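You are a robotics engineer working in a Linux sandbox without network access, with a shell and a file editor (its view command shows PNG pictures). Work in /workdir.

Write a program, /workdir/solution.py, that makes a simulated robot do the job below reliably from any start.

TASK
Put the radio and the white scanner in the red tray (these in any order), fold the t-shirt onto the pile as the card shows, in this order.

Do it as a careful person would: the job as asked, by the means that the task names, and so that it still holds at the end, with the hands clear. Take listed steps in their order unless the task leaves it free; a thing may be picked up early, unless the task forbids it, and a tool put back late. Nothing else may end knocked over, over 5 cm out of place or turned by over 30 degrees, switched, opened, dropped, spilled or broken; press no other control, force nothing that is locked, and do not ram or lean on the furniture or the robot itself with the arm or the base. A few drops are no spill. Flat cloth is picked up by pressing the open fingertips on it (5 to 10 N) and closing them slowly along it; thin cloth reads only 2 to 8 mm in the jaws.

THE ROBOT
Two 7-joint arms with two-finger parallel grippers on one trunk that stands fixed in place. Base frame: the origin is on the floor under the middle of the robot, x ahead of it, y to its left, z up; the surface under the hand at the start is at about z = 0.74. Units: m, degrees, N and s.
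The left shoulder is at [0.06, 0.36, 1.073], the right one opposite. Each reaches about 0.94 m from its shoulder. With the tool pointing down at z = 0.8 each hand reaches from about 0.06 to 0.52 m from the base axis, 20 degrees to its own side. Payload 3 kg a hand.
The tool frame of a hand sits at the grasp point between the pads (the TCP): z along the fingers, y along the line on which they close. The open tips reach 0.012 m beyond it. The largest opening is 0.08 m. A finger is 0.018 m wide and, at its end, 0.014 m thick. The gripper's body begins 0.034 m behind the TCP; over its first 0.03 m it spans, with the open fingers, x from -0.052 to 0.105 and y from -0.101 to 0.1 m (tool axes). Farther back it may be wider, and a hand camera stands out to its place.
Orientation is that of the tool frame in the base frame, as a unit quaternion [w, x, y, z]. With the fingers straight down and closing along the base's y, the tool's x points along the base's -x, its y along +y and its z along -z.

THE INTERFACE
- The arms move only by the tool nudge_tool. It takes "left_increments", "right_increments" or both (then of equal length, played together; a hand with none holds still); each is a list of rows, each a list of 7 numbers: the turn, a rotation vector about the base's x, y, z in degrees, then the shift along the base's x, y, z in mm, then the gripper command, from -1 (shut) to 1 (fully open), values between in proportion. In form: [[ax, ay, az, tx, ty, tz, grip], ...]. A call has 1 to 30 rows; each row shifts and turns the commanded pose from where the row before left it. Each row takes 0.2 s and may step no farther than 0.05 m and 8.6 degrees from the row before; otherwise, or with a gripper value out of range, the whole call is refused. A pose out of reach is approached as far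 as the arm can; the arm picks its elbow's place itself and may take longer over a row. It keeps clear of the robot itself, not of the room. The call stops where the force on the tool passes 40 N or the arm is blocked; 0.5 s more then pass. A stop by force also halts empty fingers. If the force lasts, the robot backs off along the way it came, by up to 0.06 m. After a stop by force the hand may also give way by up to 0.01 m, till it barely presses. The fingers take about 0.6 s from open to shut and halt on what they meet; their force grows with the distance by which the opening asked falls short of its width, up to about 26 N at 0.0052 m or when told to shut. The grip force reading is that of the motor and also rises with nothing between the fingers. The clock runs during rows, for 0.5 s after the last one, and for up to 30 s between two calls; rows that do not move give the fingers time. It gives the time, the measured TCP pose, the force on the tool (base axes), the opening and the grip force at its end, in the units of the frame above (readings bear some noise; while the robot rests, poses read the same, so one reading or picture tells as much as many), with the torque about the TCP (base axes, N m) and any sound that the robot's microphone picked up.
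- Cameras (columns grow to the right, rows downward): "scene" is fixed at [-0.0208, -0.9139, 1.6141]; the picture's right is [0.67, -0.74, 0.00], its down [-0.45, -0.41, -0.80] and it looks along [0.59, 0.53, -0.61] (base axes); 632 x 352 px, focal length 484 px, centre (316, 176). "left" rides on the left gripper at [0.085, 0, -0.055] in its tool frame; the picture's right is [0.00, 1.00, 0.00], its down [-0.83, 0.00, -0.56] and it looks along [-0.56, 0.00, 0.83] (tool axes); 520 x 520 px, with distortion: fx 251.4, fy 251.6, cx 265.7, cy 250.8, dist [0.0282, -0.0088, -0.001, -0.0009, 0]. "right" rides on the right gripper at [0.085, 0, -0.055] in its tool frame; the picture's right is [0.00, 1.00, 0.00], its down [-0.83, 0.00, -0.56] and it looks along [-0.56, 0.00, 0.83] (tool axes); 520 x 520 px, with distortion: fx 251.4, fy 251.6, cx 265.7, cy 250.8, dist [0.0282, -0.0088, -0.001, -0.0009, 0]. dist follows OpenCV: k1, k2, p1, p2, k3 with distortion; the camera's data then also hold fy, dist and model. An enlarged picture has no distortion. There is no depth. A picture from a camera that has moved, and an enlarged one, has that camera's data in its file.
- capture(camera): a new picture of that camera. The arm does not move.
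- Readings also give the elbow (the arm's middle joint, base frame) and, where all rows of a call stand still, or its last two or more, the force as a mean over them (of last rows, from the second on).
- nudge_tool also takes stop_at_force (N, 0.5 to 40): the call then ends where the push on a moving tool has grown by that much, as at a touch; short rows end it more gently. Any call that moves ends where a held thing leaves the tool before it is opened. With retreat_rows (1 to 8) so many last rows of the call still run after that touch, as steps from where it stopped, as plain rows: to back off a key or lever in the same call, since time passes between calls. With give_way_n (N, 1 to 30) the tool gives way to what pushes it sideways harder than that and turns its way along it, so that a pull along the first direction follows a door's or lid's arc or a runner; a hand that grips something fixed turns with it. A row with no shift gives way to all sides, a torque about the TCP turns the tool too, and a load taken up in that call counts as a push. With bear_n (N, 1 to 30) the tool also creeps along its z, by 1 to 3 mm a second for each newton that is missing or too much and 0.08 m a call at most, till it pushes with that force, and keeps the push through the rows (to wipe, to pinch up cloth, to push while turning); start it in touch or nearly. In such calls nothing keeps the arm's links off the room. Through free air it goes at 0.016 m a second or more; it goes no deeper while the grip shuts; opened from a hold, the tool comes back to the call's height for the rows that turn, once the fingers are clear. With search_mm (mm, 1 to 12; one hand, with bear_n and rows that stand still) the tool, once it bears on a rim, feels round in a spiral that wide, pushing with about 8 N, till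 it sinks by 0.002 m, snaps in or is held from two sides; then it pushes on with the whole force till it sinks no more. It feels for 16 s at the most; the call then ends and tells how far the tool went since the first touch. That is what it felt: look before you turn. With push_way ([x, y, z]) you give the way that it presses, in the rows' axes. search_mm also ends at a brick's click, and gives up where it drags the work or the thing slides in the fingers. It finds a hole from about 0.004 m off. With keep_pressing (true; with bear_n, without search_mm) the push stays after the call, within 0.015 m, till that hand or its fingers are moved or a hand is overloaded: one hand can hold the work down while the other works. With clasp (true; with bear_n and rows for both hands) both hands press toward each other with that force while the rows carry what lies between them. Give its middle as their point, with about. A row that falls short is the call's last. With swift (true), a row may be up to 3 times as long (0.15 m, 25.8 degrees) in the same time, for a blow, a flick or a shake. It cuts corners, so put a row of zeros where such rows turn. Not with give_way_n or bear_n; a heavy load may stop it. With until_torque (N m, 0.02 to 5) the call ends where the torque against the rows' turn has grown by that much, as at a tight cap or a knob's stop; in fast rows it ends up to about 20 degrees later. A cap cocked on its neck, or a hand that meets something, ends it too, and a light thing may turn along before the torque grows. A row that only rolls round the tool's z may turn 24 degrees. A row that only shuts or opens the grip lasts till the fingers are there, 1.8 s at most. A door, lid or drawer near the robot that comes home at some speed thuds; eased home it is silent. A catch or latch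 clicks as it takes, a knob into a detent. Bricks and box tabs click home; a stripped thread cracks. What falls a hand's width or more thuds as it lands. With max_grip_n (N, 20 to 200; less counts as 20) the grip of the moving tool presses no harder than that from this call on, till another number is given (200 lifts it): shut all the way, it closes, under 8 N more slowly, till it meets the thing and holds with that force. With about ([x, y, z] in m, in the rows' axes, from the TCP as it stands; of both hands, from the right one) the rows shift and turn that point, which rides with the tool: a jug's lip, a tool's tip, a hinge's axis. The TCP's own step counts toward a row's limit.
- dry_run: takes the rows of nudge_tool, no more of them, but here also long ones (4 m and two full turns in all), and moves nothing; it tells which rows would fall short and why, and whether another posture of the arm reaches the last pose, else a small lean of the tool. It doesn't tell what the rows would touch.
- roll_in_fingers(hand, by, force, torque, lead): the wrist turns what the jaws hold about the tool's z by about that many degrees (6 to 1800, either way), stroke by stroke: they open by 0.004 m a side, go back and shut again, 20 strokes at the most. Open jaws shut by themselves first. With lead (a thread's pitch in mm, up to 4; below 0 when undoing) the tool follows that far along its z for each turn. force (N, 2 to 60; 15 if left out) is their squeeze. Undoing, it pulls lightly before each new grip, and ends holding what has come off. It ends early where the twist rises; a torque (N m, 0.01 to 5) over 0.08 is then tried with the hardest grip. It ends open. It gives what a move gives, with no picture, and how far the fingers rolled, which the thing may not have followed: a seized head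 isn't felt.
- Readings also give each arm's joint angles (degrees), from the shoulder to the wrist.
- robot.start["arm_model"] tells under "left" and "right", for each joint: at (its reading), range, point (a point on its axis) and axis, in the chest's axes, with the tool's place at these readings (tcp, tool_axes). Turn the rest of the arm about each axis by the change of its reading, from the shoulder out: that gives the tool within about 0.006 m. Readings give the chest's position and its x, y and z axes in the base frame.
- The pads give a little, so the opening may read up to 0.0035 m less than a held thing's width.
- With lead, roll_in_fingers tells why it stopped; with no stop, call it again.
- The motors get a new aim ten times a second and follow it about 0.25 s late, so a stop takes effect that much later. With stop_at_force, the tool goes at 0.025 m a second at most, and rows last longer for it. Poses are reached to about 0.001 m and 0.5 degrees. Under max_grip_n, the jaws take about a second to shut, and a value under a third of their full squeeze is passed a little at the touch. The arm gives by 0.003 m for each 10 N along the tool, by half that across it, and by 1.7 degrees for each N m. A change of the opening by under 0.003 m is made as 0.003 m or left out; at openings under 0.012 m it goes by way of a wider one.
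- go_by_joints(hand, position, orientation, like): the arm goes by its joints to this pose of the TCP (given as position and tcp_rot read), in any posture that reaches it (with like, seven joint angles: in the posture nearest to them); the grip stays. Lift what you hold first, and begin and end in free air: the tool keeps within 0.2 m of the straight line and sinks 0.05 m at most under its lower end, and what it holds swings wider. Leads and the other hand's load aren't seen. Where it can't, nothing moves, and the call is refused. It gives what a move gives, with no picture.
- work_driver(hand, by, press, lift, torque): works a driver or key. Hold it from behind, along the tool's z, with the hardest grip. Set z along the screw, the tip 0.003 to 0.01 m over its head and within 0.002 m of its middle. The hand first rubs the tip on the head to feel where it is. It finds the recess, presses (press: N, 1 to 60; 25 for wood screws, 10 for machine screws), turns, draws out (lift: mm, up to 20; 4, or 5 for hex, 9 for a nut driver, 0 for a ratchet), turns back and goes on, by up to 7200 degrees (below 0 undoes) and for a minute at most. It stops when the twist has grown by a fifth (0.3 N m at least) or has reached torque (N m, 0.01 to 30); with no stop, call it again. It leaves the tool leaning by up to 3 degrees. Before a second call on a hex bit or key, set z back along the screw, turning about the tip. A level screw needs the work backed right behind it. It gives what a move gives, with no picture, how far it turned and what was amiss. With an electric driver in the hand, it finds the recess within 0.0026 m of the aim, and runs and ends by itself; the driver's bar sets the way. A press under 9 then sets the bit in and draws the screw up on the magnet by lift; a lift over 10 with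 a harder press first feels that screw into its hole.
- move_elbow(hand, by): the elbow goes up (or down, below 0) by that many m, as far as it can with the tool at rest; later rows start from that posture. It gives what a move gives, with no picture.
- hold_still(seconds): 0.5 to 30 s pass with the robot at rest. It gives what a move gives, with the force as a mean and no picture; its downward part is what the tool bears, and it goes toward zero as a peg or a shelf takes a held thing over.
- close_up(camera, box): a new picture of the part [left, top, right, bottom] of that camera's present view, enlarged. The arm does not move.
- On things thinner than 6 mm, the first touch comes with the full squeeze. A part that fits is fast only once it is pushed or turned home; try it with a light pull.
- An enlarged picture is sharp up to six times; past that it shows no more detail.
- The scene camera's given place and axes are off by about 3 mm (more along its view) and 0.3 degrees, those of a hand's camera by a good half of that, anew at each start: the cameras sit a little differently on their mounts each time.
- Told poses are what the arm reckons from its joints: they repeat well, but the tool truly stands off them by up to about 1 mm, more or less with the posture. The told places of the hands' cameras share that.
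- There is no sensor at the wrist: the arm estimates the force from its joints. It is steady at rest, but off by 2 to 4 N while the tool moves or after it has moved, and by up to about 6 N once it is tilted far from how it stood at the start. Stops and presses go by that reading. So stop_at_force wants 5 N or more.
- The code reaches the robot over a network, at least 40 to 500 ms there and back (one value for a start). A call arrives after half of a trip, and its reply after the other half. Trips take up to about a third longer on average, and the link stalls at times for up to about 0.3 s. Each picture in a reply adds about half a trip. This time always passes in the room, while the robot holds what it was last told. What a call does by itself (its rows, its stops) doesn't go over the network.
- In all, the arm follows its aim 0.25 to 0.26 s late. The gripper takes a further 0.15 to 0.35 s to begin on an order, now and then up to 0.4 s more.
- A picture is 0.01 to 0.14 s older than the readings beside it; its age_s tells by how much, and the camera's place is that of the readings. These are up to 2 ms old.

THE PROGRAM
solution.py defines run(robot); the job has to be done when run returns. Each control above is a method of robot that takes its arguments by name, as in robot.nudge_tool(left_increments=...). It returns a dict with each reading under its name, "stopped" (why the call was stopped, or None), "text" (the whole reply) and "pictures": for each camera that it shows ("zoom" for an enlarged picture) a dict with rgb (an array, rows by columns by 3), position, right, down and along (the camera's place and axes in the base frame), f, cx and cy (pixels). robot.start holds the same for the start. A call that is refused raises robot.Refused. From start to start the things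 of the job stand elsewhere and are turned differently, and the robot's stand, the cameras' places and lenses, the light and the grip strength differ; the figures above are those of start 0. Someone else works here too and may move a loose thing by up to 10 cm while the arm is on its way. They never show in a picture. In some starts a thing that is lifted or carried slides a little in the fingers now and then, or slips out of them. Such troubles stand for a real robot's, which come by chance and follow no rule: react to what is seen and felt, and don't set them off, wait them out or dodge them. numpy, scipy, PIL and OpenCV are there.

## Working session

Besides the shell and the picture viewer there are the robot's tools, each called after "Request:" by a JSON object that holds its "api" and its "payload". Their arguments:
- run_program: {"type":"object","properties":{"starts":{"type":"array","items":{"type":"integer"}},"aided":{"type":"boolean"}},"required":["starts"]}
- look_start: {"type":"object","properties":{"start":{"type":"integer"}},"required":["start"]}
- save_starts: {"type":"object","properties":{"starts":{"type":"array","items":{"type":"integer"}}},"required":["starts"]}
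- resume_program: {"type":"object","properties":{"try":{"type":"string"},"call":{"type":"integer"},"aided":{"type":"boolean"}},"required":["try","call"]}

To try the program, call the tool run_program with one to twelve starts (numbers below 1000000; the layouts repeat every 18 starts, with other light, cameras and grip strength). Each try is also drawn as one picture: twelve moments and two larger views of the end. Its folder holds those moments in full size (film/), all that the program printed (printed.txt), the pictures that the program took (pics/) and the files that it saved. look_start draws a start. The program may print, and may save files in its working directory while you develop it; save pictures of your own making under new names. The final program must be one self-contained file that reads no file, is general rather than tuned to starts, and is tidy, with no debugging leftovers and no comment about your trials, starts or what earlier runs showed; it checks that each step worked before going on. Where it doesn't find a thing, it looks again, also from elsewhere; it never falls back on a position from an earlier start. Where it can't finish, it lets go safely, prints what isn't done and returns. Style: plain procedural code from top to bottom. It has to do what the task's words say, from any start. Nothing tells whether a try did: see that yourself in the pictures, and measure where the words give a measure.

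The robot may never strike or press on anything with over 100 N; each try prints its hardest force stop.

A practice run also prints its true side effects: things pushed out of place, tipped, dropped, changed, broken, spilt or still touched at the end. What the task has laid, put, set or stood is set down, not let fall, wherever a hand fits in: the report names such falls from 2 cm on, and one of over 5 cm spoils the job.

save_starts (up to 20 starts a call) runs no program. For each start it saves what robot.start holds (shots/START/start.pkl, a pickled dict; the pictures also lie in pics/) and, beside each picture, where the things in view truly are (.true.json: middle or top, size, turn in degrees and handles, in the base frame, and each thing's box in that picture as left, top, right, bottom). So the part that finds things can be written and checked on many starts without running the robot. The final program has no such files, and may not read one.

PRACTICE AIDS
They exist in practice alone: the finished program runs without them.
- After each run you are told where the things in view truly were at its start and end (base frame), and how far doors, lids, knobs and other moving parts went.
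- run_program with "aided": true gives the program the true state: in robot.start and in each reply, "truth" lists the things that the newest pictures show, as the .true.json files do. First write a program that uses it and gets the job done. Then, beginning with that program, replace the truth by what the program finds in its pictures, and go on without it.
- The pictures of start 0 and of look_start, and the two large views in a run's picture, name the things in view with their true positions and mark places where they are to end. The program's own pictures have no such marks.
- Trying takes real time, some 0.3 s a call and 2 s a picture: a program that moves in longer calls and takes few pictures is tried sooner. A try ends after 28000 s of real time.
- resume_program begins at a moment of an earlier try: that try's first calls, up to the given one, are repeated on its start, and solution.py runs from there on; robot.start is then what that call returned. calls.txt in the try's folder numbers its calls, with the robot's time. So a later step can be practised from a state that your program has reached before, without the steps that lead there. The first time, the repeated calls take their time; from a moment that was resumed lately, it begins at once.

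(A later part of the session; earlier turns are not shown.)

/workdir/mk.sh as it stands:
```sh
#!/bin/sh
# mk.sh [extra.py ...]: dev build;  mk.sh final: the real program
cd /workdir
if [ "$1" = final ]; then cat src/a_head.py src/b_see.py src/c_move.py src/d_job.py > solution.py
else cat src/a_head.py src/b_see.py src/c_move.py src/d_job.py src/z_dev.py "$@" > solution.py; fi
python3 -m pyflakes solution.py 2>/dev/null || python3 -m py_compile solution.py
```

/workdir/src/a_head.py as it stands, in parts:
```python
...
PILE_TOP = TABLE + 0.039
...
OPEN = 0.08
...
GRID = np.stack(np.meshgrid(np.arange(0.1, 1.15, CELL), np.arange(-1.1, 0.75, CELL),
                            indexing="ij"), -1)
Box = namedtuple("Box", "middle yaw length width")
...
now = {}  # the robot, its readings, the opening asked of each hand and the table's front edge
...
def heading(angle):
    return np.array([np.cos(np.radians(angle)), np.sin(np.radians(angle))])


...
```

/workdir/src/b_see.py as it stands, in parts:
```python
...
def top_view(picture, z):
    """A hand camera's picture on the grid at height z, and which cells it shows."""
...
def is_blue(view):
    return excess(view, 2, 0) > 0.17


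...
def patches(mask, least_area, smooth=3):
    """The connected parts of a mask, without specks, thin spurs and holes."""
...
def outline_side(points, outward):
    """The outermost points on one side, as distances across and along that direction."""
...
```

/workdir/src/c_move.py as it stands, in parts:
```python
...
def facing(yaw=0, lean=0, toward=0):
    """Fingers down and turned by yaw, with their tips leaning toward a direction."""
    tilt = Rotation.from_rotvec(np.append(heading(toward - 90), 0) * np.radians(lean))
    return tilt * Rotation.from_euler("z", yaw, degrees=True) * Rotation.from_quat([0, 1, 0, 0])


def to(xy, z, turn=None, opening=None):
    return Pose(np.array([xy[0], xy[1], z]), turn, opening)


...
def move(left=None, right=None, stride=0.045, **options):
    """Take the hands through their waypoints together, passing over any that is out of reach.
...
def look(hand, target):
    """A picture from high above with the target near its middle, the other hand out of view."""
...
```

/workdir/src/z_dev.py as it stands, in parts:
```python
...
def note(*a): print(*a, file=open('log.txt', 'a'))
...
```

View /workdir/tmp/fin.png

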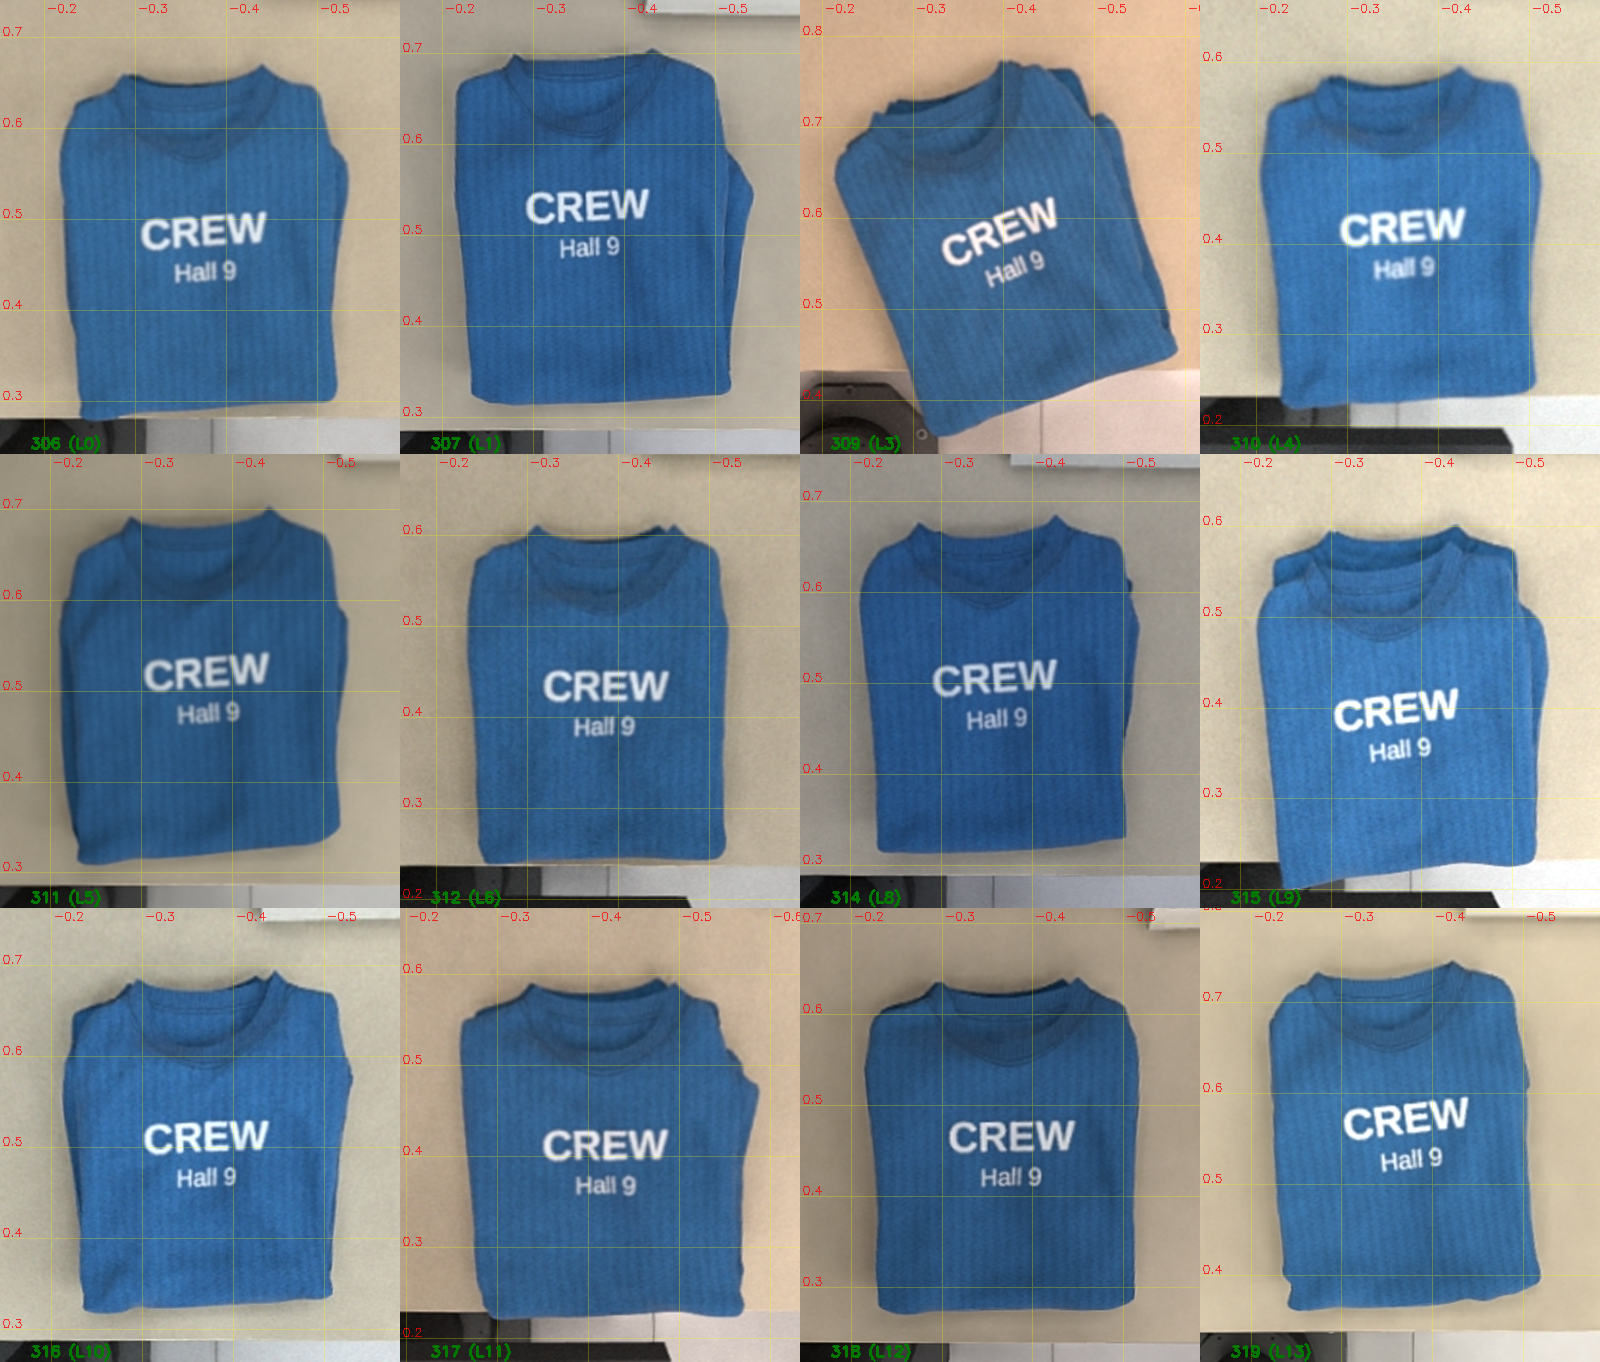

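View /workdir/tmp/pk.png

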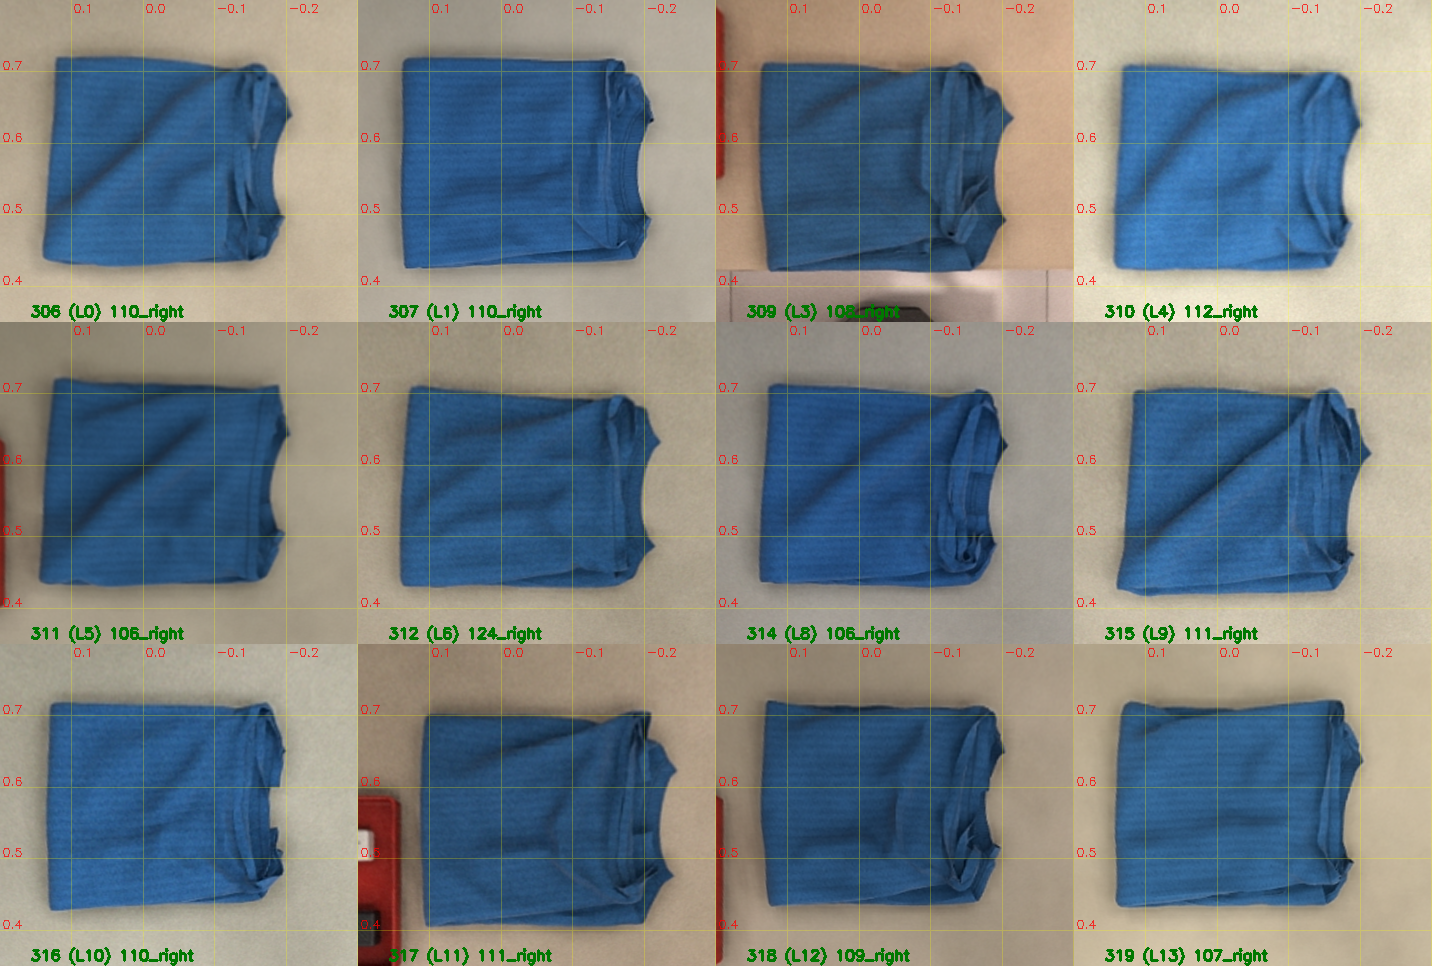

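```bash
cd /workdir
for k in 306 307 310 312 315 317 319; do grep -e 'turn_over_on:71' runs/022_start$k/log.txt | tail -3 | head -2 | cut -c30-150; done; grep -n 'find_pile' runs/022_start315/log.txt; tail -32 runs/022_start307/calls.txt | head -16 | cut -c1-100; tail -16 runs/022_start317/calls.txt | cut -c1-100
```

```text
    t=235/1602 l [ 0.343 -0.24   0.81 ] F[0.1, 0.4, 2.0] o0.0053 r [ 0.351 -0.509  0.809] F[2.6, -0.1, 2.1] o0.0062 
403 t=241/1704 l [ 0.342 -0.241  0.808] F[0.3, 0.7, -0.3] o0.0223 r [ 0.351 -0.509  0.809] F[1.7, -0.6, 1.2] o0.0223 
    t=223/1560 l [ 0.358 -0.246  0.809] F[1.4, 0.0, 4.3] o0.0072 r [ 0.367 -0.511  0.808] F[1.4, 0.5, -0.1] o0.0065 
403 t=225/1602 l [ 0.357 -0.247  0.806] F[-1.1, 3.0, 1.4] o0.0223 r [ 0.366 -0.51   0.809] F[0.7, -0.5, -0.1] o0.0216 
    t=264/1776 l [ 0.27  -0.237  0.808] F[1.7, 0.8, 3.7] o0.0057 r [ 0.279 -0.491  0.808] F[1.9, 1.1, 1.1] o0.0067 
403 t=266/1820 l [ 0.269 -0.238  0.807] F[-0.8, 1.4, 1.0] o0.0217 r [ 0.279 -0.491  0.808] F[0.4, 1.0, 0.0] o0.0217 
    t=252/1711 l [ 0.289 -0.261  0.81 ] F[4.1, -2.6, 0.3] o0.0064 r [ 0.297 -0.506  0.809] F[1.2, -1.0, 2.1] o0.0064 
403 t=259/1814 l [ 0.29  -0.262  0.808] F[1.6, -0.5, -0.3] o0.0224 r [ 0.297 -0.506  0.808] F[1.5, -1.0, 0.9] o0.0224 
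    t=243/1687 l [ 0.28  -0.249  0.809] F[3.6, -0.9, 1.3] o0.0058 r [ 0.29  -0.511  0.808] F[-0.9, 0.4, 4.8] o0.0070 
403 t=244/1712 l [ 0.28  -0.248  0.808] F[2.3, -0.5, 1.7] o0.0218 r [ 0.29  -0.511  0.808] F[-2.4, 1.4, 2.3] o0.0219 
    t=242/1769 l [ 0.274 -0.287  0.81 ] F[3.4, -2.0, 3.2] o0.0061 r [ 0.283 -0.547  0.809] F[0.5, 1.8, -0.9] o0.0065 
403 t=244/1793 l [ 0.274 -0.288  0.808] F[2.3, 0.0, 0.6] o0.0218 r [ 0.282 -0.548  0.808] F[-0.6, 1.2, -1.5] o0.0218 
    t=241/1713 l [ 0.399 -0.254  0.81 ] F[1.4, -0.8, 3.1] o0.0070 r [ 0.418 -0.496  0.808] F[0.0, 0.1, -0.3] o0.0070 
403 t=243/1752 l [ 0.399 -0.254  0.808] F[-0.2, 0.6, 0.6] o0.0220 r [ 0.418 -0.496  0.809] F[-1.5, -0.7, -0.7] o0.0220 
55:      find_pile() -> ([0.441, -0.6252] 7.5038 0.3520 0.2741)
122:      find_pile() -> ([0.4271, -0.3756] 2.1190 0.3503 0.2716)
139:      find_pile() -> ([0.415, -0.3795] 3.8644 0.3973 0.3144)
147:      find_pile() -> ([0.4361, -0.6338] 9.7399 0.3970 0.3136)
87 178.1 s nudge_tool
88 180.2 s nudge_tool
89 188.9 s nudge_tool
90 189.9 s nudge_tool
91 191.4 s nudge_tool
92 195.0 s go_by_joints
93 195.0 s capture
94 198.3 s nudge_tool
95 199.7 s nudge_tool
96 200.7 s nudge_tool
97 202.6 s nudge_tool
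98 205.0 s nudge_tool
99 206.0 s nudge_tool
100 207.2 s nudge_tool
101 209.6 s nudge_tool
102 217.8 s nudge_tool
103 242.3 s nudge_tool
104 243.5 s nudge_tool
105 245.6 s nudge_tool
106 248.6 s go_by_joints
107 251.1 s go_by_joints
108 251.2 s capture
109 255.2 s nudge_tool
110 257.6 s nudge_tool
111 273.5 s nudge_tool
112 274.3 s nudge_tool
113 276.0 s nudge_tool
114 279.4 s go_by_joints
115 279.6 s capture
116 283.7 s go_by_joints
117 283.8 s capture
118 284.1 s capture
```

```bash
cd /workdir; grep find_pile runs/022_start307/log.txt runs/022_start317/log.txt | cut -c6-; cat > tmp/x_tuck.py <<'E'
PILES = {307: Box(np.array([0.5092, -0.3745]), 1.0, 0.352, 0.274)}
def main(robot):
    now.update(robot=robot, readings=robot.start, opening={"left": OPEN, "right": OPEN})
    pile = PILES[K]
    def outline():
        view, shown = top_view(look("right", pile.middle), PILE_TOP + 0.008)
        patch = max(patches(is_blue(view) & shown, 0.06), key=np.sum)
        res = {}
        for side in (90, -90):
            along, out = outline_side(GRID[patch] - pile.middle, pile.yaw + side)
            along = along * -np.sign(side)
            note('   side', side, [int(1000 * np.interp(x, *zip(*sorted(zip(along, out))))) for x in np.arange(-0.15, 0.16, 0.03)])
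            res[side] = along[np.argmax(out)], out.max()
        return res
    res = outline()
    x, out = res[-90]
    ahead, right = heading(pile.yaw), heading(pile.yaw - 90)
    for dx, inside in ((-0.01, 0.008), (-0.09, 0.008), (-0.01, 0.02)):
        at = lambda o: pile.middle + ahead * (x + dx) + right * (o + 0.009)
        turn = facing(pile.yaw + 90)
        move(right=[to(at(out + 0.015), 0.9, turn, 0.04), to(at(out + 0.015), PILE_TOP + 0.005)])
        move(stride=0.012, right=[to(at(0.148), PILE_TOP + 0.005), to(at(0.145), PILE_TOP + 0.015), to(at(0.143 - inside), PILE_TOP + 0.015)])
        move(right=[to(at(0.17), PILE_TOP + 0.017), to(at(0.18), 0.9)])
        outline()
E
```

```text
022_start307/log.txt:      find_pile() -> ([0.5143, -0.5533] 5.0706 0.3552 0.2763)
022_start307/log.txt:      find_pile() -> ([0.5059, -0.3733] 2.0456 0.3531 0.2753)
022_start307/log.txt:      find_pile() -> ([0.5113, -0.3731] 1.2845 0.3978 0.3175)
022_start307/log.txt:      find_pile() -> ([0.5231, -0.554] 4.5701 0.3985 0.3194)
022_start317/log.txt:      find_pile() -> ([0.436, -0.7711] 5.2900 0.3560 0.2798)
022_start317/log.txt:      find_pile() -> ([0.421, -0.4126] 1.8963 0.3515 0.2721)
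022_start317/log.txt:      find_pile() -> ([0.409, -0.4187] 1.8024 0.3762 0.3106)
022_start317/log.txt:      find_pile() -> ([0.4335, -0.7818] 5.5005 0.3762 0.3100)
```

```bash
cd /workdir; sed -i 's/np.array(\[0.5092, -0.3745\]), 1.0, 0.352, 0.274)/np.array([0.5059, -0.3733]), 2.05, 0.353, 0.275), 317: Box(np.array([0.421, -0.4126]), 1.9, 0.352, 0.272)/' tmp/x_tuck.py; ./mk.sh tmp/x_tuck.py
```

```text
(no output)
```

Request:
{"api": "resume_program", "payload": {"try": "runs/022_start307", "call": 108, "aided": true}}

```text
start 307: the program ran to its end; ended at 266 s after 18 calls; force stops 0; side effects: cs pile was pushed out of place; picture: runs/023_start307/film.png
truly, at the start (base frame, m): radio middle [0.487, 0.168, 0.753], turned -1.0 degrees; red tray top [0.52, 0.37, 0.744], turned -90.0 degrees; white scanner middle [0.767, 0.151, 0.751], turned 19.0 degrees; blue t-shirt middle [0.506, -0.213, 0.762], its own corners (two of the hem, then the upper outer ends) [[0.475, -0.29, 0.743], [0.289, -0.177, 0.742], [0.633, 0.063, 0.748], [0.424, -0.356, 0.741]], the middle of its top edge [0.712, -0.242, 0.742], 37% lying open; red tray middle [0.52, 0.37, 0.755], turned -90.0 degrees
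truly, at the end (base frame, m): radio middle [0.46, 0.369, 0.757], turned -90.0 degrees; red tray top [0.52, 0.37, 0.744], turned -90.0 degrees; white scanner middle [0.574, 0.369, 0.755], turned -89.0 degrees; blue t-shirt middle [0.492, -0.368, 0.791], its own corners (two of the hem, then the upper outer ends) [[0.601, -0.268, 0.781], [0.599, -0.495, 0.785], [0.602, -0.459, 0.785], [0.578, -0.272, 0.796]], the middle of its top edge [0.697, -0.355, 0.778], 32% lying open; red tray middle [0.52, 0.37, 0.755], turned -90.0 degrees
```

```bash
cd /workdir && ls && wc -l src/* && cat mk.sh && cat src/a_head.py && cat src/d_job.py
```

```text
__pycache__
exp.py
exp011.py
fin.py
lib.py
met.py
mk.sh
osheet.py
pics
runs
see.py
sheet.py
shots
solution.py
src
st.py
stage.py
start0
tmp
vis.py
   86 src/a_head.py
  174 src/b_see.py
  163 src/c_move.py
  328 src/d_job.py
   58 src/z_dev.py
  809 total
#!/bin/sh
# mk.sh [extra.py ...]: dev build;  mk.sh final: the real program
cd /workdir
if [ "$1" = final ]; then cat src/a_head.py src/b_see.py src/c_move.py src/d_job.py > solution.py
else cat src/a_head.py src/b_see.py src/c_move.py src/d_job.py src/z_dev.py "$@" > solution.py; fi
python3 -m pyflakes solution.py 2>/dev/null || python3 -m py_compile solution.py
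"""Put the radio and the scanner in the red tray, then fold the t-shirt onto its pile.

The shirt is spread face down across the table, its sides are folded in and its hem
is folded up. Turning it over takes both hands and the left one cannot reach the
pile, so the pile is slid nearer for that step and then slid back to its place.

Lengths are in metres and angles in degrees, in the base frame.
"""

from collections import namedtuple

import cv2
import numpy as np
from scipy.spatial.transform import Rotation
from scipy.stats import theilslopes

TABLE = 0.74
PILE_TOP = TABLE + 0.039
SHOULDER = {"left": np.array([0.06, 0.36]), "right": np.array([0.06, -0.36])}
ASIDE = {"left": np.array([0.45, 0.45]), "right": np.array([0.5, -0.5])}
EASY_POSTURE = [0, 0, 0, 100, 0, 60, 0]
OPEN = 0.08

# Length, width and height of the two loose things.
SIZE = {"radio": (0.099, 0.048, 0.026), "scanner": (0.076, 0.042, 0.022)}

# The shirt is held by a hem corner and by the sleeve on the same side. These are the
# distances of the two holds from its middle line, and from each other along it.
HEM_HOLD_OUT = 0.223
SLEEVE_HOLD_OUT = 0.275
HOLDS_APART = 0.55
BODY_WIDTH = 0.48
SHIRT_LENGTH = 0.675

# Both hands can work on a folded shirt that ends within these limits.
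FOLD_MAX_X = 0.722
FOLD_MAX_Y = 0.14

# Pictures are resampled onto this grid, as if taken from straight above.
CELL = 0.002
GRID = np.stack(np.meshgrid(np.arange(0.1, 1.15, CELL), np.arange(-1.1, 0.75, CELL),
                            indexing="ij"), -1)

Box = namedtuple("Box", "middle yaw length width")
Line = namedtuple("Line", "outward offset")
Corner = namedtuple("Corner", "tip ahead behind")
Pose = namedtuple("Pose", "at turn opening", defaults=(None, None, None))  # None: as it was

now = {}  # the robot, its readings, the opening asked of each hand and the table's front edge


class Failed(Exception):
    """A step did not work and cannot be tried again."""


# ---------------------------------------------------------------- geometry

def heading(angle):
    return np.array([np.cos(np.radians(angle)), np.sin(np.radians(angle))])


def bearing(vector):
    return np.degrees(np.arctan2(vector[1], vector[0]))


def length(vector):
    return float(np.linalg.norm(vector))


def nearest_turn(angle, wanted, period=180):
    """The angle, give or take whole periods, that is nearest to the wanted one."""
    return wanted + (angle - wanted + period / 2) % period - period / 2


def meet(first, second, first_inset=0.0, second_inset=0.0):
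    """The point that lies so far inside each of two edges."""
    return np.linalg.solve([heading(first.outward), heading(second.outward)],
                           [first.offset - first_inset, second.offset - second_inset])


def contains(box, points, margin=0.0):
    offset = points - box.middle
    return ((np.abs(offset @ heading(box.yaw)) < box.length / 2 + margin)
            & (np.abs(offset @ heading(box.yaw + 90)) < box.width / 2 + margin))



# ---------------------------------------------------------------- the radio and the scanner

def look_at_tray(name):
    """The tray, the named thing, and the other one if it is in view."""
    def find(picture):
        things = {each: find_thing(picture, each) for each in SIZE}
        tray, thing = find_tray(picture), things.pop(name)
        return (tray, thing, *things.values()) if tray and thing else None

    return search("left", [now["table_edge"] + 0.26, 0.2], find, f"the {name} and the tray")


def lies_in(tray, thing, name, margin):
    """Whether all four corners of the thing are so far inside the tray's outline."""
    along, across = heading(thing.yaw) * SIZE[name][0], heading(thing.yaw + 90) * SIZE[name][1]
    corners = [thing.middle + a * along + b * across for a in (-0.5, 0.5) for b in (-0.5, 0.5)]
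    return contains(tray, np.array(corners), -margin).all()


def holds_thing():
    return now["opening"]["left"] == 0 and now["readings"]["left_opening"] > 0.015


def pick_up(name, thing):
    """Grip the thing, unless a last look from just above shows that it has been moved."""
    yaw = nearest_turn(thing.yaw, -60)
    go("left", to(thing.middle, 0.9, facing(yaw)))
    thing = find_thing(capture("left"), name)
    if thing is None:
        return False
    move(left=[to(thing.middle, TABLE + 0.075, facing(nearest_turn(thing.yaw, yaw)))])
    seen = find_thing(capture("left"), name)
    if seen is None or not contains(thing._replace(length=0.05, width=0.016), seen.middle):
        return False
    if move(left=[Pose(opening=SIZE[name][1] + 0.024), to(thing.middle, TABLE + 0.017)],
            stop_at_force=10):
        move(left=[Pose(opening=0)])
    return holds_thing()


def stow(name):
    """Set one thing down in a free half of the tray, carrying it low in case it slips."""
    for tries_left in range(8, -1, -1):
        tray, thing, other = look_at_tray(name)
        if lies_in(tray, thing, name, 0.009 if tries_left > 3 else 0):
            return tray
        require(tries_left, f"the {name} does not get into the tray")
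        if other and contains(tray, other.middle):
            side = (tray.middle - other.middle) @ heading(tray.yaw)
        else:
            side = (thing.middle - tray.middle) @ heading(tray.yaw)
        place = tray.middle + heading(tray.yaw) * np.copysign(0.057, side)
        across = facing(nearest_turn(tray.yaw + 90, -90))
        if pick_up(name, thing):
            move(left=[to(position("left"), TABLE + 0.06), to(place, TABLE + 0.06, across)])
            move(left=[Pose()])
        if holds_thing():
            move(left=[to(position("left"), TABLE + 0.021)], stop_at_force=8)
        move(left=[Pose(opening=max(now["readings"]["left_opening"], SIZE[name][1] + 0.014))])
        move(left=[to(position("left"), 0.83), to(position("left"), 0.92, opening=OPEN)])


# ---------------------------------------------------------------- the t-shirt

def look_at_shirt(target, pile, z=TABLE + 0.003):
    return search("right", target, lambda picture: find_shirt(picture, pile, z), "the t-shirt")


def lean_to_reach(hand, xy):
    return np.interp(length(xy - SHOULDER[hand]), [0.77, 0.84, 0.87], [0, 20, 35])


def unmoved(hand, patch, spot):
    """Whether the cloth around a spot, as the hand sees it now, still lies as in the patch."""
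    view, shown = top_view(capture(hand), TABLE + 0.003)
    near = shown & (np.linalg.norm(GRID - spot, axis=-1) < 0.06)
    return not near.any() or np.mean(is_blue(view)[near] != patch[near]) < 0.15


def fold_over(start, goal, turn, last_turn, last_z=TABLE + 0.028, angles=(45, 80, 110, 140, 165)):
    """Waypoints that carry an edge of the cloth over in a flattened half circle."""
    middle, radius = (start + goal) / 2, length(goal - start) / 2
    return [to(middle + (start - middle) * heading(angle)[0],
               TABLE + 0.017 + 0.85 * radius * heading(angle)[1] + 0.008 * angle / 180,
               blend(turn, last_turn, angle / 180)) for angle in angles] + [to(goal, last_z, last_turn)]


def take_sleeve_and_hem(pile):
    """The right hand takes the leftmost sleeve, the left hand the nearest corner of the hem.

    Returns how much lower than usual the sleeve had to be taken to be within reach."""
    def find(picture):
        patch = find_shirt(picture, pile)
        corners = [None] if patch is None else [corner(patch, 90), corner(patch, 180)]
        return (patch, *corners) if all(corners) else None

    for _ in range(4):
        patch, sleeve, hem = search("right", [now["table_edge"] + 0.3, -0.2], find,
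                                    "the t-shirt's sleeve and hem")
        hold = sleeve.tip + 0.015 * sleeve.ahead + 0.104 * sleeve.behind
        lower = max(0, length(hold - SHOULDER["right"]) - 0.868)
        hold += lower * sleeve.ahead
        yaw = bearing(sleeve.behind) + 58
        turn = facing(yaw, lean_to_reach("right", hold), yaw)
        move(right=[to(hold - 0.06 * heading(yaw), 0.92, turn)])
        if not unmoved("right", patch, hold):
            continue
        if pinch(TABLE + 0.0135, 0.05, right=(hold, turn)):
            break
        let_go()
    require(holds_cloth("right"), "the sleeve cannot be pinched")

    hold = hem.tip + 0.016 * hem.ahead + 0.03 * hem.behind
    turn = facing(min(bearing(hem.behind), bearing(hold - SHOULDER["left"]) + 100))
    move(right=[by("right", [0, 0], 0.08), to(sleeve.tip - [0.05, 0.44], 1.04, facing(-60))],
         left=[to([0.45, 0.35], 1.05), to(hold + [0, 0.26], 0.92, turn, 0.05)])
    require(pinch(TABLE + 0.0135, 0.05, left=(hold, turn)), "the hem cannot be pinched")
    return lower


def spread_and_fold_far_side(hem_y, width, lower):
    """Let the shirt hang out, draw it flat across the table and fold the held side back."""
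    hang_x = max(0.255, now["table_edge"] - 0.02)
    middle_x = max(0.345, now["table_edge"] + 0.06) + BODY_WIDTH / 2
    hem = np.array([middle_x + HEM_HOLD_OUT, hem_y - 0.03])
    sleeve = np.array([middle_x + SLEEVE_HOLD_OUT - 0.5 * lower, hem[1] - HOLDS_APART + 0.85 * lower])
    higher = sleeve[0] - hem[0]
    move(left=[by("left", [0, 0.02], 0.1), to([hang_x + 0.14, hem[1] - 0.12], 1.1, facing(-45)),
               to([hang_x, hem[1]], 1.4, facing(-90)), to([hang_x, hem[1]], 1.28)],
         right=[by("right", [0, 0], 0.03), to([hang_x + 0.27, sleeve[1] - 0.05], 1.25),
                to([hang_x + 0.03, sleeve[1]], 1.4 + higher, facing(-90)),
                to([hang_x + 0.03, sleeve[1]], 1.28 + higher)])
    require(holds_cloth("left") and holds_cloth("right"), "the t-shirt slipped out")

    paths = {}
    for hand, hold, short in (("left", hem, 0.01), ("right", sleeve, 0.005)):
        turn = facing(-90, np.interp(length(hold - SHOULDER[hand]), [0.85, 0.93], [30, 58]), 0)
        goal = np.array([2 * middle_x + width - hold[0] + short, hold[1]])
        paths[hand] = [to(hold - [0.24, 0], 1.0), to(hold - [0.025, 0], 0.85, turn),
                       *fold_over(hold, goal, turn, facing(-90, 20, 0), angles=(80, 110, 140, 165))]
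    require(move(stride=0.035, **paths), "the t-shirt cannot be laid out")
    release([-0.02, 0])
    return np.array([middle_x, hem_y - SHIRT_LENGTH / 2])


def fold_near_side(middle, width, pile):
    """Fold the near side and its sleeve in, first drawing the shirt nearer if it lies far."""
    points = GRID[look_at_shirt(middle - [0.03, 0], pile)]
    far = edge(points, 0, 0.1)
    yaw = far.outward
    ahead, up = heading(yaw), heading(yaw - 90)
    lower_part = end_part(end_part(points, yaw + 90, 0.25), yaw + 180, 0.2)
    side, hem = edge(lower_part, yaw + 180), edge(lower_part, yaw + 90)
    hem_hold = meet(side, hem, 0.017, 0.03)
    require(abs(far.offset - hem_hold @ ahead - (BODY_WIDTH + width) / 2) < 0.07,
            "the t-shirt does not lie flat")
    sleeve_x = far.offset - width - 0.135
    sleeve_hold = sleeve_x * ahead + (np.interp(sleeve_x, *outline_side(points, yaw - 90)) - 0.022) * up

    turn = facing(yaw - 90)
    move(left=[to(hem_hold + [0.05, 0], 0.9, turn, 0.05)],
         right=[to(sleeve_hold + [0.05, 0], 0.9, turn, 0.05)])
    require(pinch(TABLE + 0.0135, 0.05, left=(hem_hold, turn), right=(sleeve_hold, turn)),
            "the near side cannot be pinched")

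    nearer = max(0, (far.offset - middle[1] * ahead[1]) / ahead[0] - FOLD_MAX_X)
    nearer = nearer if nearer > 0.015 else 0
    paths = {}
    for hand, hold, short, z in (("left", hem_hold, 0, 0.028), ("right", sleeve_hold, 0.018, 0.032)):
        goal = hold + (2 * (far.offset - width - hold @ ahead) - short - nearer) * ahead
        start = hold - nearer * ahead
        paths[hand] = [to(hold, TABLE + 0.022), to(start, TABLE + 0.022)] if nearer else []
        paths[hand] += fold_over(start, goal, turn, facing(yaw - 90, 20, 180), TABLE + z)
    require(move(stride=0.03, **paths), "the near side cannot be folded over")
    release([0.02, 0])
    return np.array([(far.offset - middle[1] * ahead[1]) / ahead[0] - nearer - width / 2, middle[1]])


def sides_of(points):
    """The near and far edges of the folded shirt and the direction across it."""
    near, far = edge(points, 180), edge(points, 0)
    return near, far, (near.outward - 180 + far.outward) / 2


def fold_hem_up(middle, fold_y, pile):
    """Draw the shirt along by its hem till the fold will come at fold_y, then lay the hem back."""
    points = GRID[look_at_shirt(middle, pile, TABLE + 0.005)]
    near, far, yaw = sides_of(points)
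    require(abs(near.offset + far.offset - pile.width) < 0.04, "the sides are not folded in well")
    lower_part = end_part(points, yaw + 90, 0.15)
    hem = edge(lower_part, yaw + 90)
    far_hold, near_hold = (meet(edge(lower_part, yaw + side), hem, V["hs"], V["hi"]) for side in (0, 180))
    down = heading(yaw + 90)

    far_turn, near_turn = facing(yaw - 180, V["hl"], yaw - 90), facing(yaw, V["hl"], yaw - 90)
    move(left=[to(far_hold + [-0.13, 0.11], 1.0, facing(-90), V["ho"]), to(far_hold, 0.88, far_turn)],
         right=[to(near_hold - [0, 0.34], 1.0, facing(yaw), V["ho"]), to(near_hold - [0, 0.25], 0.92)])
    z = TABLE + 0.0135 + np.sin(np.radians(V["hl"])) * V["ho"] / 3
    require(pinch(z, V["ho"], left=(far_hold, far_turn)), "the hem cannot be pinched")
    move(left=[to(far_hold, 0.77), to(far_hold, 0.775, facing(yaw - 180, 40, -90))],
         right=[Pose(), to(near_hold - [0, 0.02], 0.83)])
    require(pinch(z, V["ho"], right=(near_hold, near_turn)), "the hem cannot be pinched")

    flap = pile.length - 0.033 - V["hi"]
    to_fold = fold_y - (far_hold + near_hold)[1] / 2
    draw, land = to_fold + flap - 0.102, to_fold - flap + 0.023
    paths = {}
    for hand, hold, turn, last_turn in (
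            ("left", far_hold, None, facing(yaw - 180, 25, -80)),
            ("right", near_hold, facing(yaw, 30, 90), facing(yaw, 35, 60))):
        paths[hand] = [to(hold, 0.84, turn), to(hold + down * draw / 2, 0.98),
                       to(hold + down * draw, 1.03), to(hold + down * (draw - 0.2), 1.04),
                       to(hold + down * (land + 0.2), 0.97),
                       to(hold + down * (land + 0.06), 0.86, last_turn), to(hold + down * land, 0.785)]
    require(move(stride=0.033, **paths), "the hem cannot be folded up")
    move(left=[Pose(opening=0.03)], right=[Pose(opening=0.03)])
    move(stride=0.03, right=[by("right", -0.025 * down, 0.005), by("right", -0.05 * down, 0.05),
                             by("right", [-0.03, -0.15], 0.15, opening=OPEN)])
    release(-0.025 * down, hands=["left"])
    return np.array([middle[0], fold_y - pile.length / 2])


def slide_pile(pile, goal, lean=0):
    """Push the pile sideways with both fingertips; leaning, they reach under the shirt on top."""
    way = np.sign(goal.middle[1] - pile.middle[1])

    def beside(box, gap, z):
        toward = box.yaw + 90 * way
        xy = box.middle - heading(toward) * (pile.width / 2 + 0.014 + gap)
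        return to(xy, z, facing(box.yaw + 90, lean or -lean_to_reach("right", xy), toward), OPEN)

    z = TABLE + (0.0165 if lean else 0.019)
    move(right=[beside(pile, 0.022, 0.95), beside(pile, 0.022, 0.8)])
    require(move(right=[beside(pile, 0.022, z)], stop_at_force=12), "there is no room beside the pile")
    for _ in range(6):
        arrived = move(right=[beside(goal, 0, z)], stop_at_force=20)
        move(right=[to(position("right")[:2] - [0, 0.02 * way], z)])
        if arrived:
            break
    move(right=[by("right", [0, -0.03 * way], 0.18)])
    require(arrived, "the pile does not slide")


def place_beside(points, home):
    """Where the pile can be pushed to, next to the shirt, for the left hand to reach over it."""
    for nearer in np.arange(0, 0.2, 0.01):
        y = points[:, 1].min() - 0.025 - home.width / 2 - 0.3 * nearer
        yaw = bearing([y - home.middle[1], nearer])
        place = home._replace(middle=np.array([home.middle[0] - nearer, y]), yaw=yaw)
        far_corner = place.middle + heading(yaw) * (home.length / 2 + 0.02) + heading(yaw + 90) * 0.12
        if length(far_corner - SHOULDER["left"]) < 0.905:
            break
    return place


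def turn_over_onto(pile, points):
    """Lift the folded shirt by its fold and lay it on the pile face up, collar end first."""
    near, far, yaw = sides_of(points)
    fold = edge(points, yaw + 90)
    near_hold, far_hold = (meet(side, fold, 0.018, 0.023) for side in (near, far))
    far_turn = facing(yaw, lean_to_reach("right", far_hold) + 3, yaw)
    move(left=[to(near_hold, 0.9, facing(yaw), 0.05)],
         right=[to(far_hold - [0.02, 0.28], 1.0, far_turn, 0.05)])
    require(pinch(TABLE + 0.018, 0.05, left=(near_hold, facing(yaw))), "the fold cannot be pinched")
    move(left=[to(near_hold, 0.77), to(near_hold, 0.775, facing(yaw, 28, yaw - 60))],
         right=[Pose(), to(far_hold, 0.84)])
    require(pinch(TABLE + 0.018, 0.05, right=(far_hold, far_turn)), "the fold cannot be pinched")

    start, half = (near_hold + far_hold) / 2, length(far_hold - near_hold) / 2 + 0.003
    up, ahead = heading(yaw - 90), heading(pile.yaw)
    front = pile.middle - ahead * pile.length / 2
    lifted, hanging = start + 0.26 * up, front + (pile.length + 0.02) * ahead
    inward = np.interp(front[0], [0.25, 0.32], [35, 0])
    paths = {"left": [], "right": []}
    for xy, z, share, left_lean, right_lean in (
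            (start + 0.02 * up, 0.85, 0, (30, -75), (20, 60)),
            (start + 0.12 * up, 1.02, 0, (30, -75), (20, 60)),
            (lifted, 1.17, 0, (30, -75), (20, 60)),
            ((lifted + hanging) / 2, 1.17, 0.5, (42, -60), (18, 60)),
            (hanging, 1.15, 1, (55, -45), (15, 60)),
            (front + 0.27 * ahead, 1.05, 1, (45, -50), (15, 60)),
            (front + 0.13 * ahead, 0.94, 1, (30, -65), (15, 75)),
            (front + 0.06 * ahead, 0.85, 1, (22, -90 - inward), (18, 90 + inward)),
            (front + 0.033 * ahead, 0.808, 1, (22, -90 - inward), (18, 90 + inward))):
        across = yaw + share * (pile.yaw - 90 - yaw)
        paths["left"].append(to(xy - half * heading(across), z, facing(across, *left_lean)))
        paths["right"].append(to(xy + half * heading(across), z, facing(across, *right_lean)))
    move(stride=0.035, **{hand: path[:5] for hand, path in paths.items()})
    require(holds_cloth("left") and holds_cloth("right"), "the t-shirt slipped out")
    require(move(stride=0.025, **{hand: path[5:] for hand, path in paths.items()}),
            "the t-shirt cannot be laid on the pile")
    release(-0.045 * ahead, 0.022)


def fold_shirt(tray):
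    home = search("right", [now["table_edge"] + 0.24, -0.63], find_pile, "the pile")
    tray_y = tray.middle[1] - tray.width / 2
    room = tray_y - (home.middle[1] + home.width / 2)
    width = home.width - 0.002

    lower = take_sleeve_and_hem(home)
    middle = spread_and_fold_far_side(tray_y - np.clip(room - 0.66, 0.03, 0.045), width, lower)
    middle = fold_near_side(middle, width, home)
    middle = fold_hem_up(middle, min(FOLD_MAX_Y, tray_y - 0.035), home)
    points = GRID[look_at_shirt(middle, home, TABLE + 0.01)]

    goal = place_beside(points, home)
    slide_pile(home, goal)
    pile = search("right", goal.middle, find_pile, "the pile")
    turn_over_onto(pile, points)
    search("right", pile.middle, find_pile, "the pile")
    slide_pile(pile, home, 24)
    search("right", home.middle, find_pile, "the pile")


def run(robot):
    now.update(robot=robot, readings=robot.start, opening={"left": OPEN, "right": OPEN})
    to_do = ["the radio in the tray", "the scanner in the tray", "the t-shirt folded on its pile"]
    try:
        now["table_edge"] = search("left", [0.5, 0.2], find_table_edge, "the table's edge")
        for name in SIZE:
            tray = stow(name)
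            to_do.pop(0)
        fold_shirt(tray)
    except (Failed, robot.Refused) as problem:
        let_go()
        print(f"Not done: {', '.join(to_do)} ({problem}).")
```

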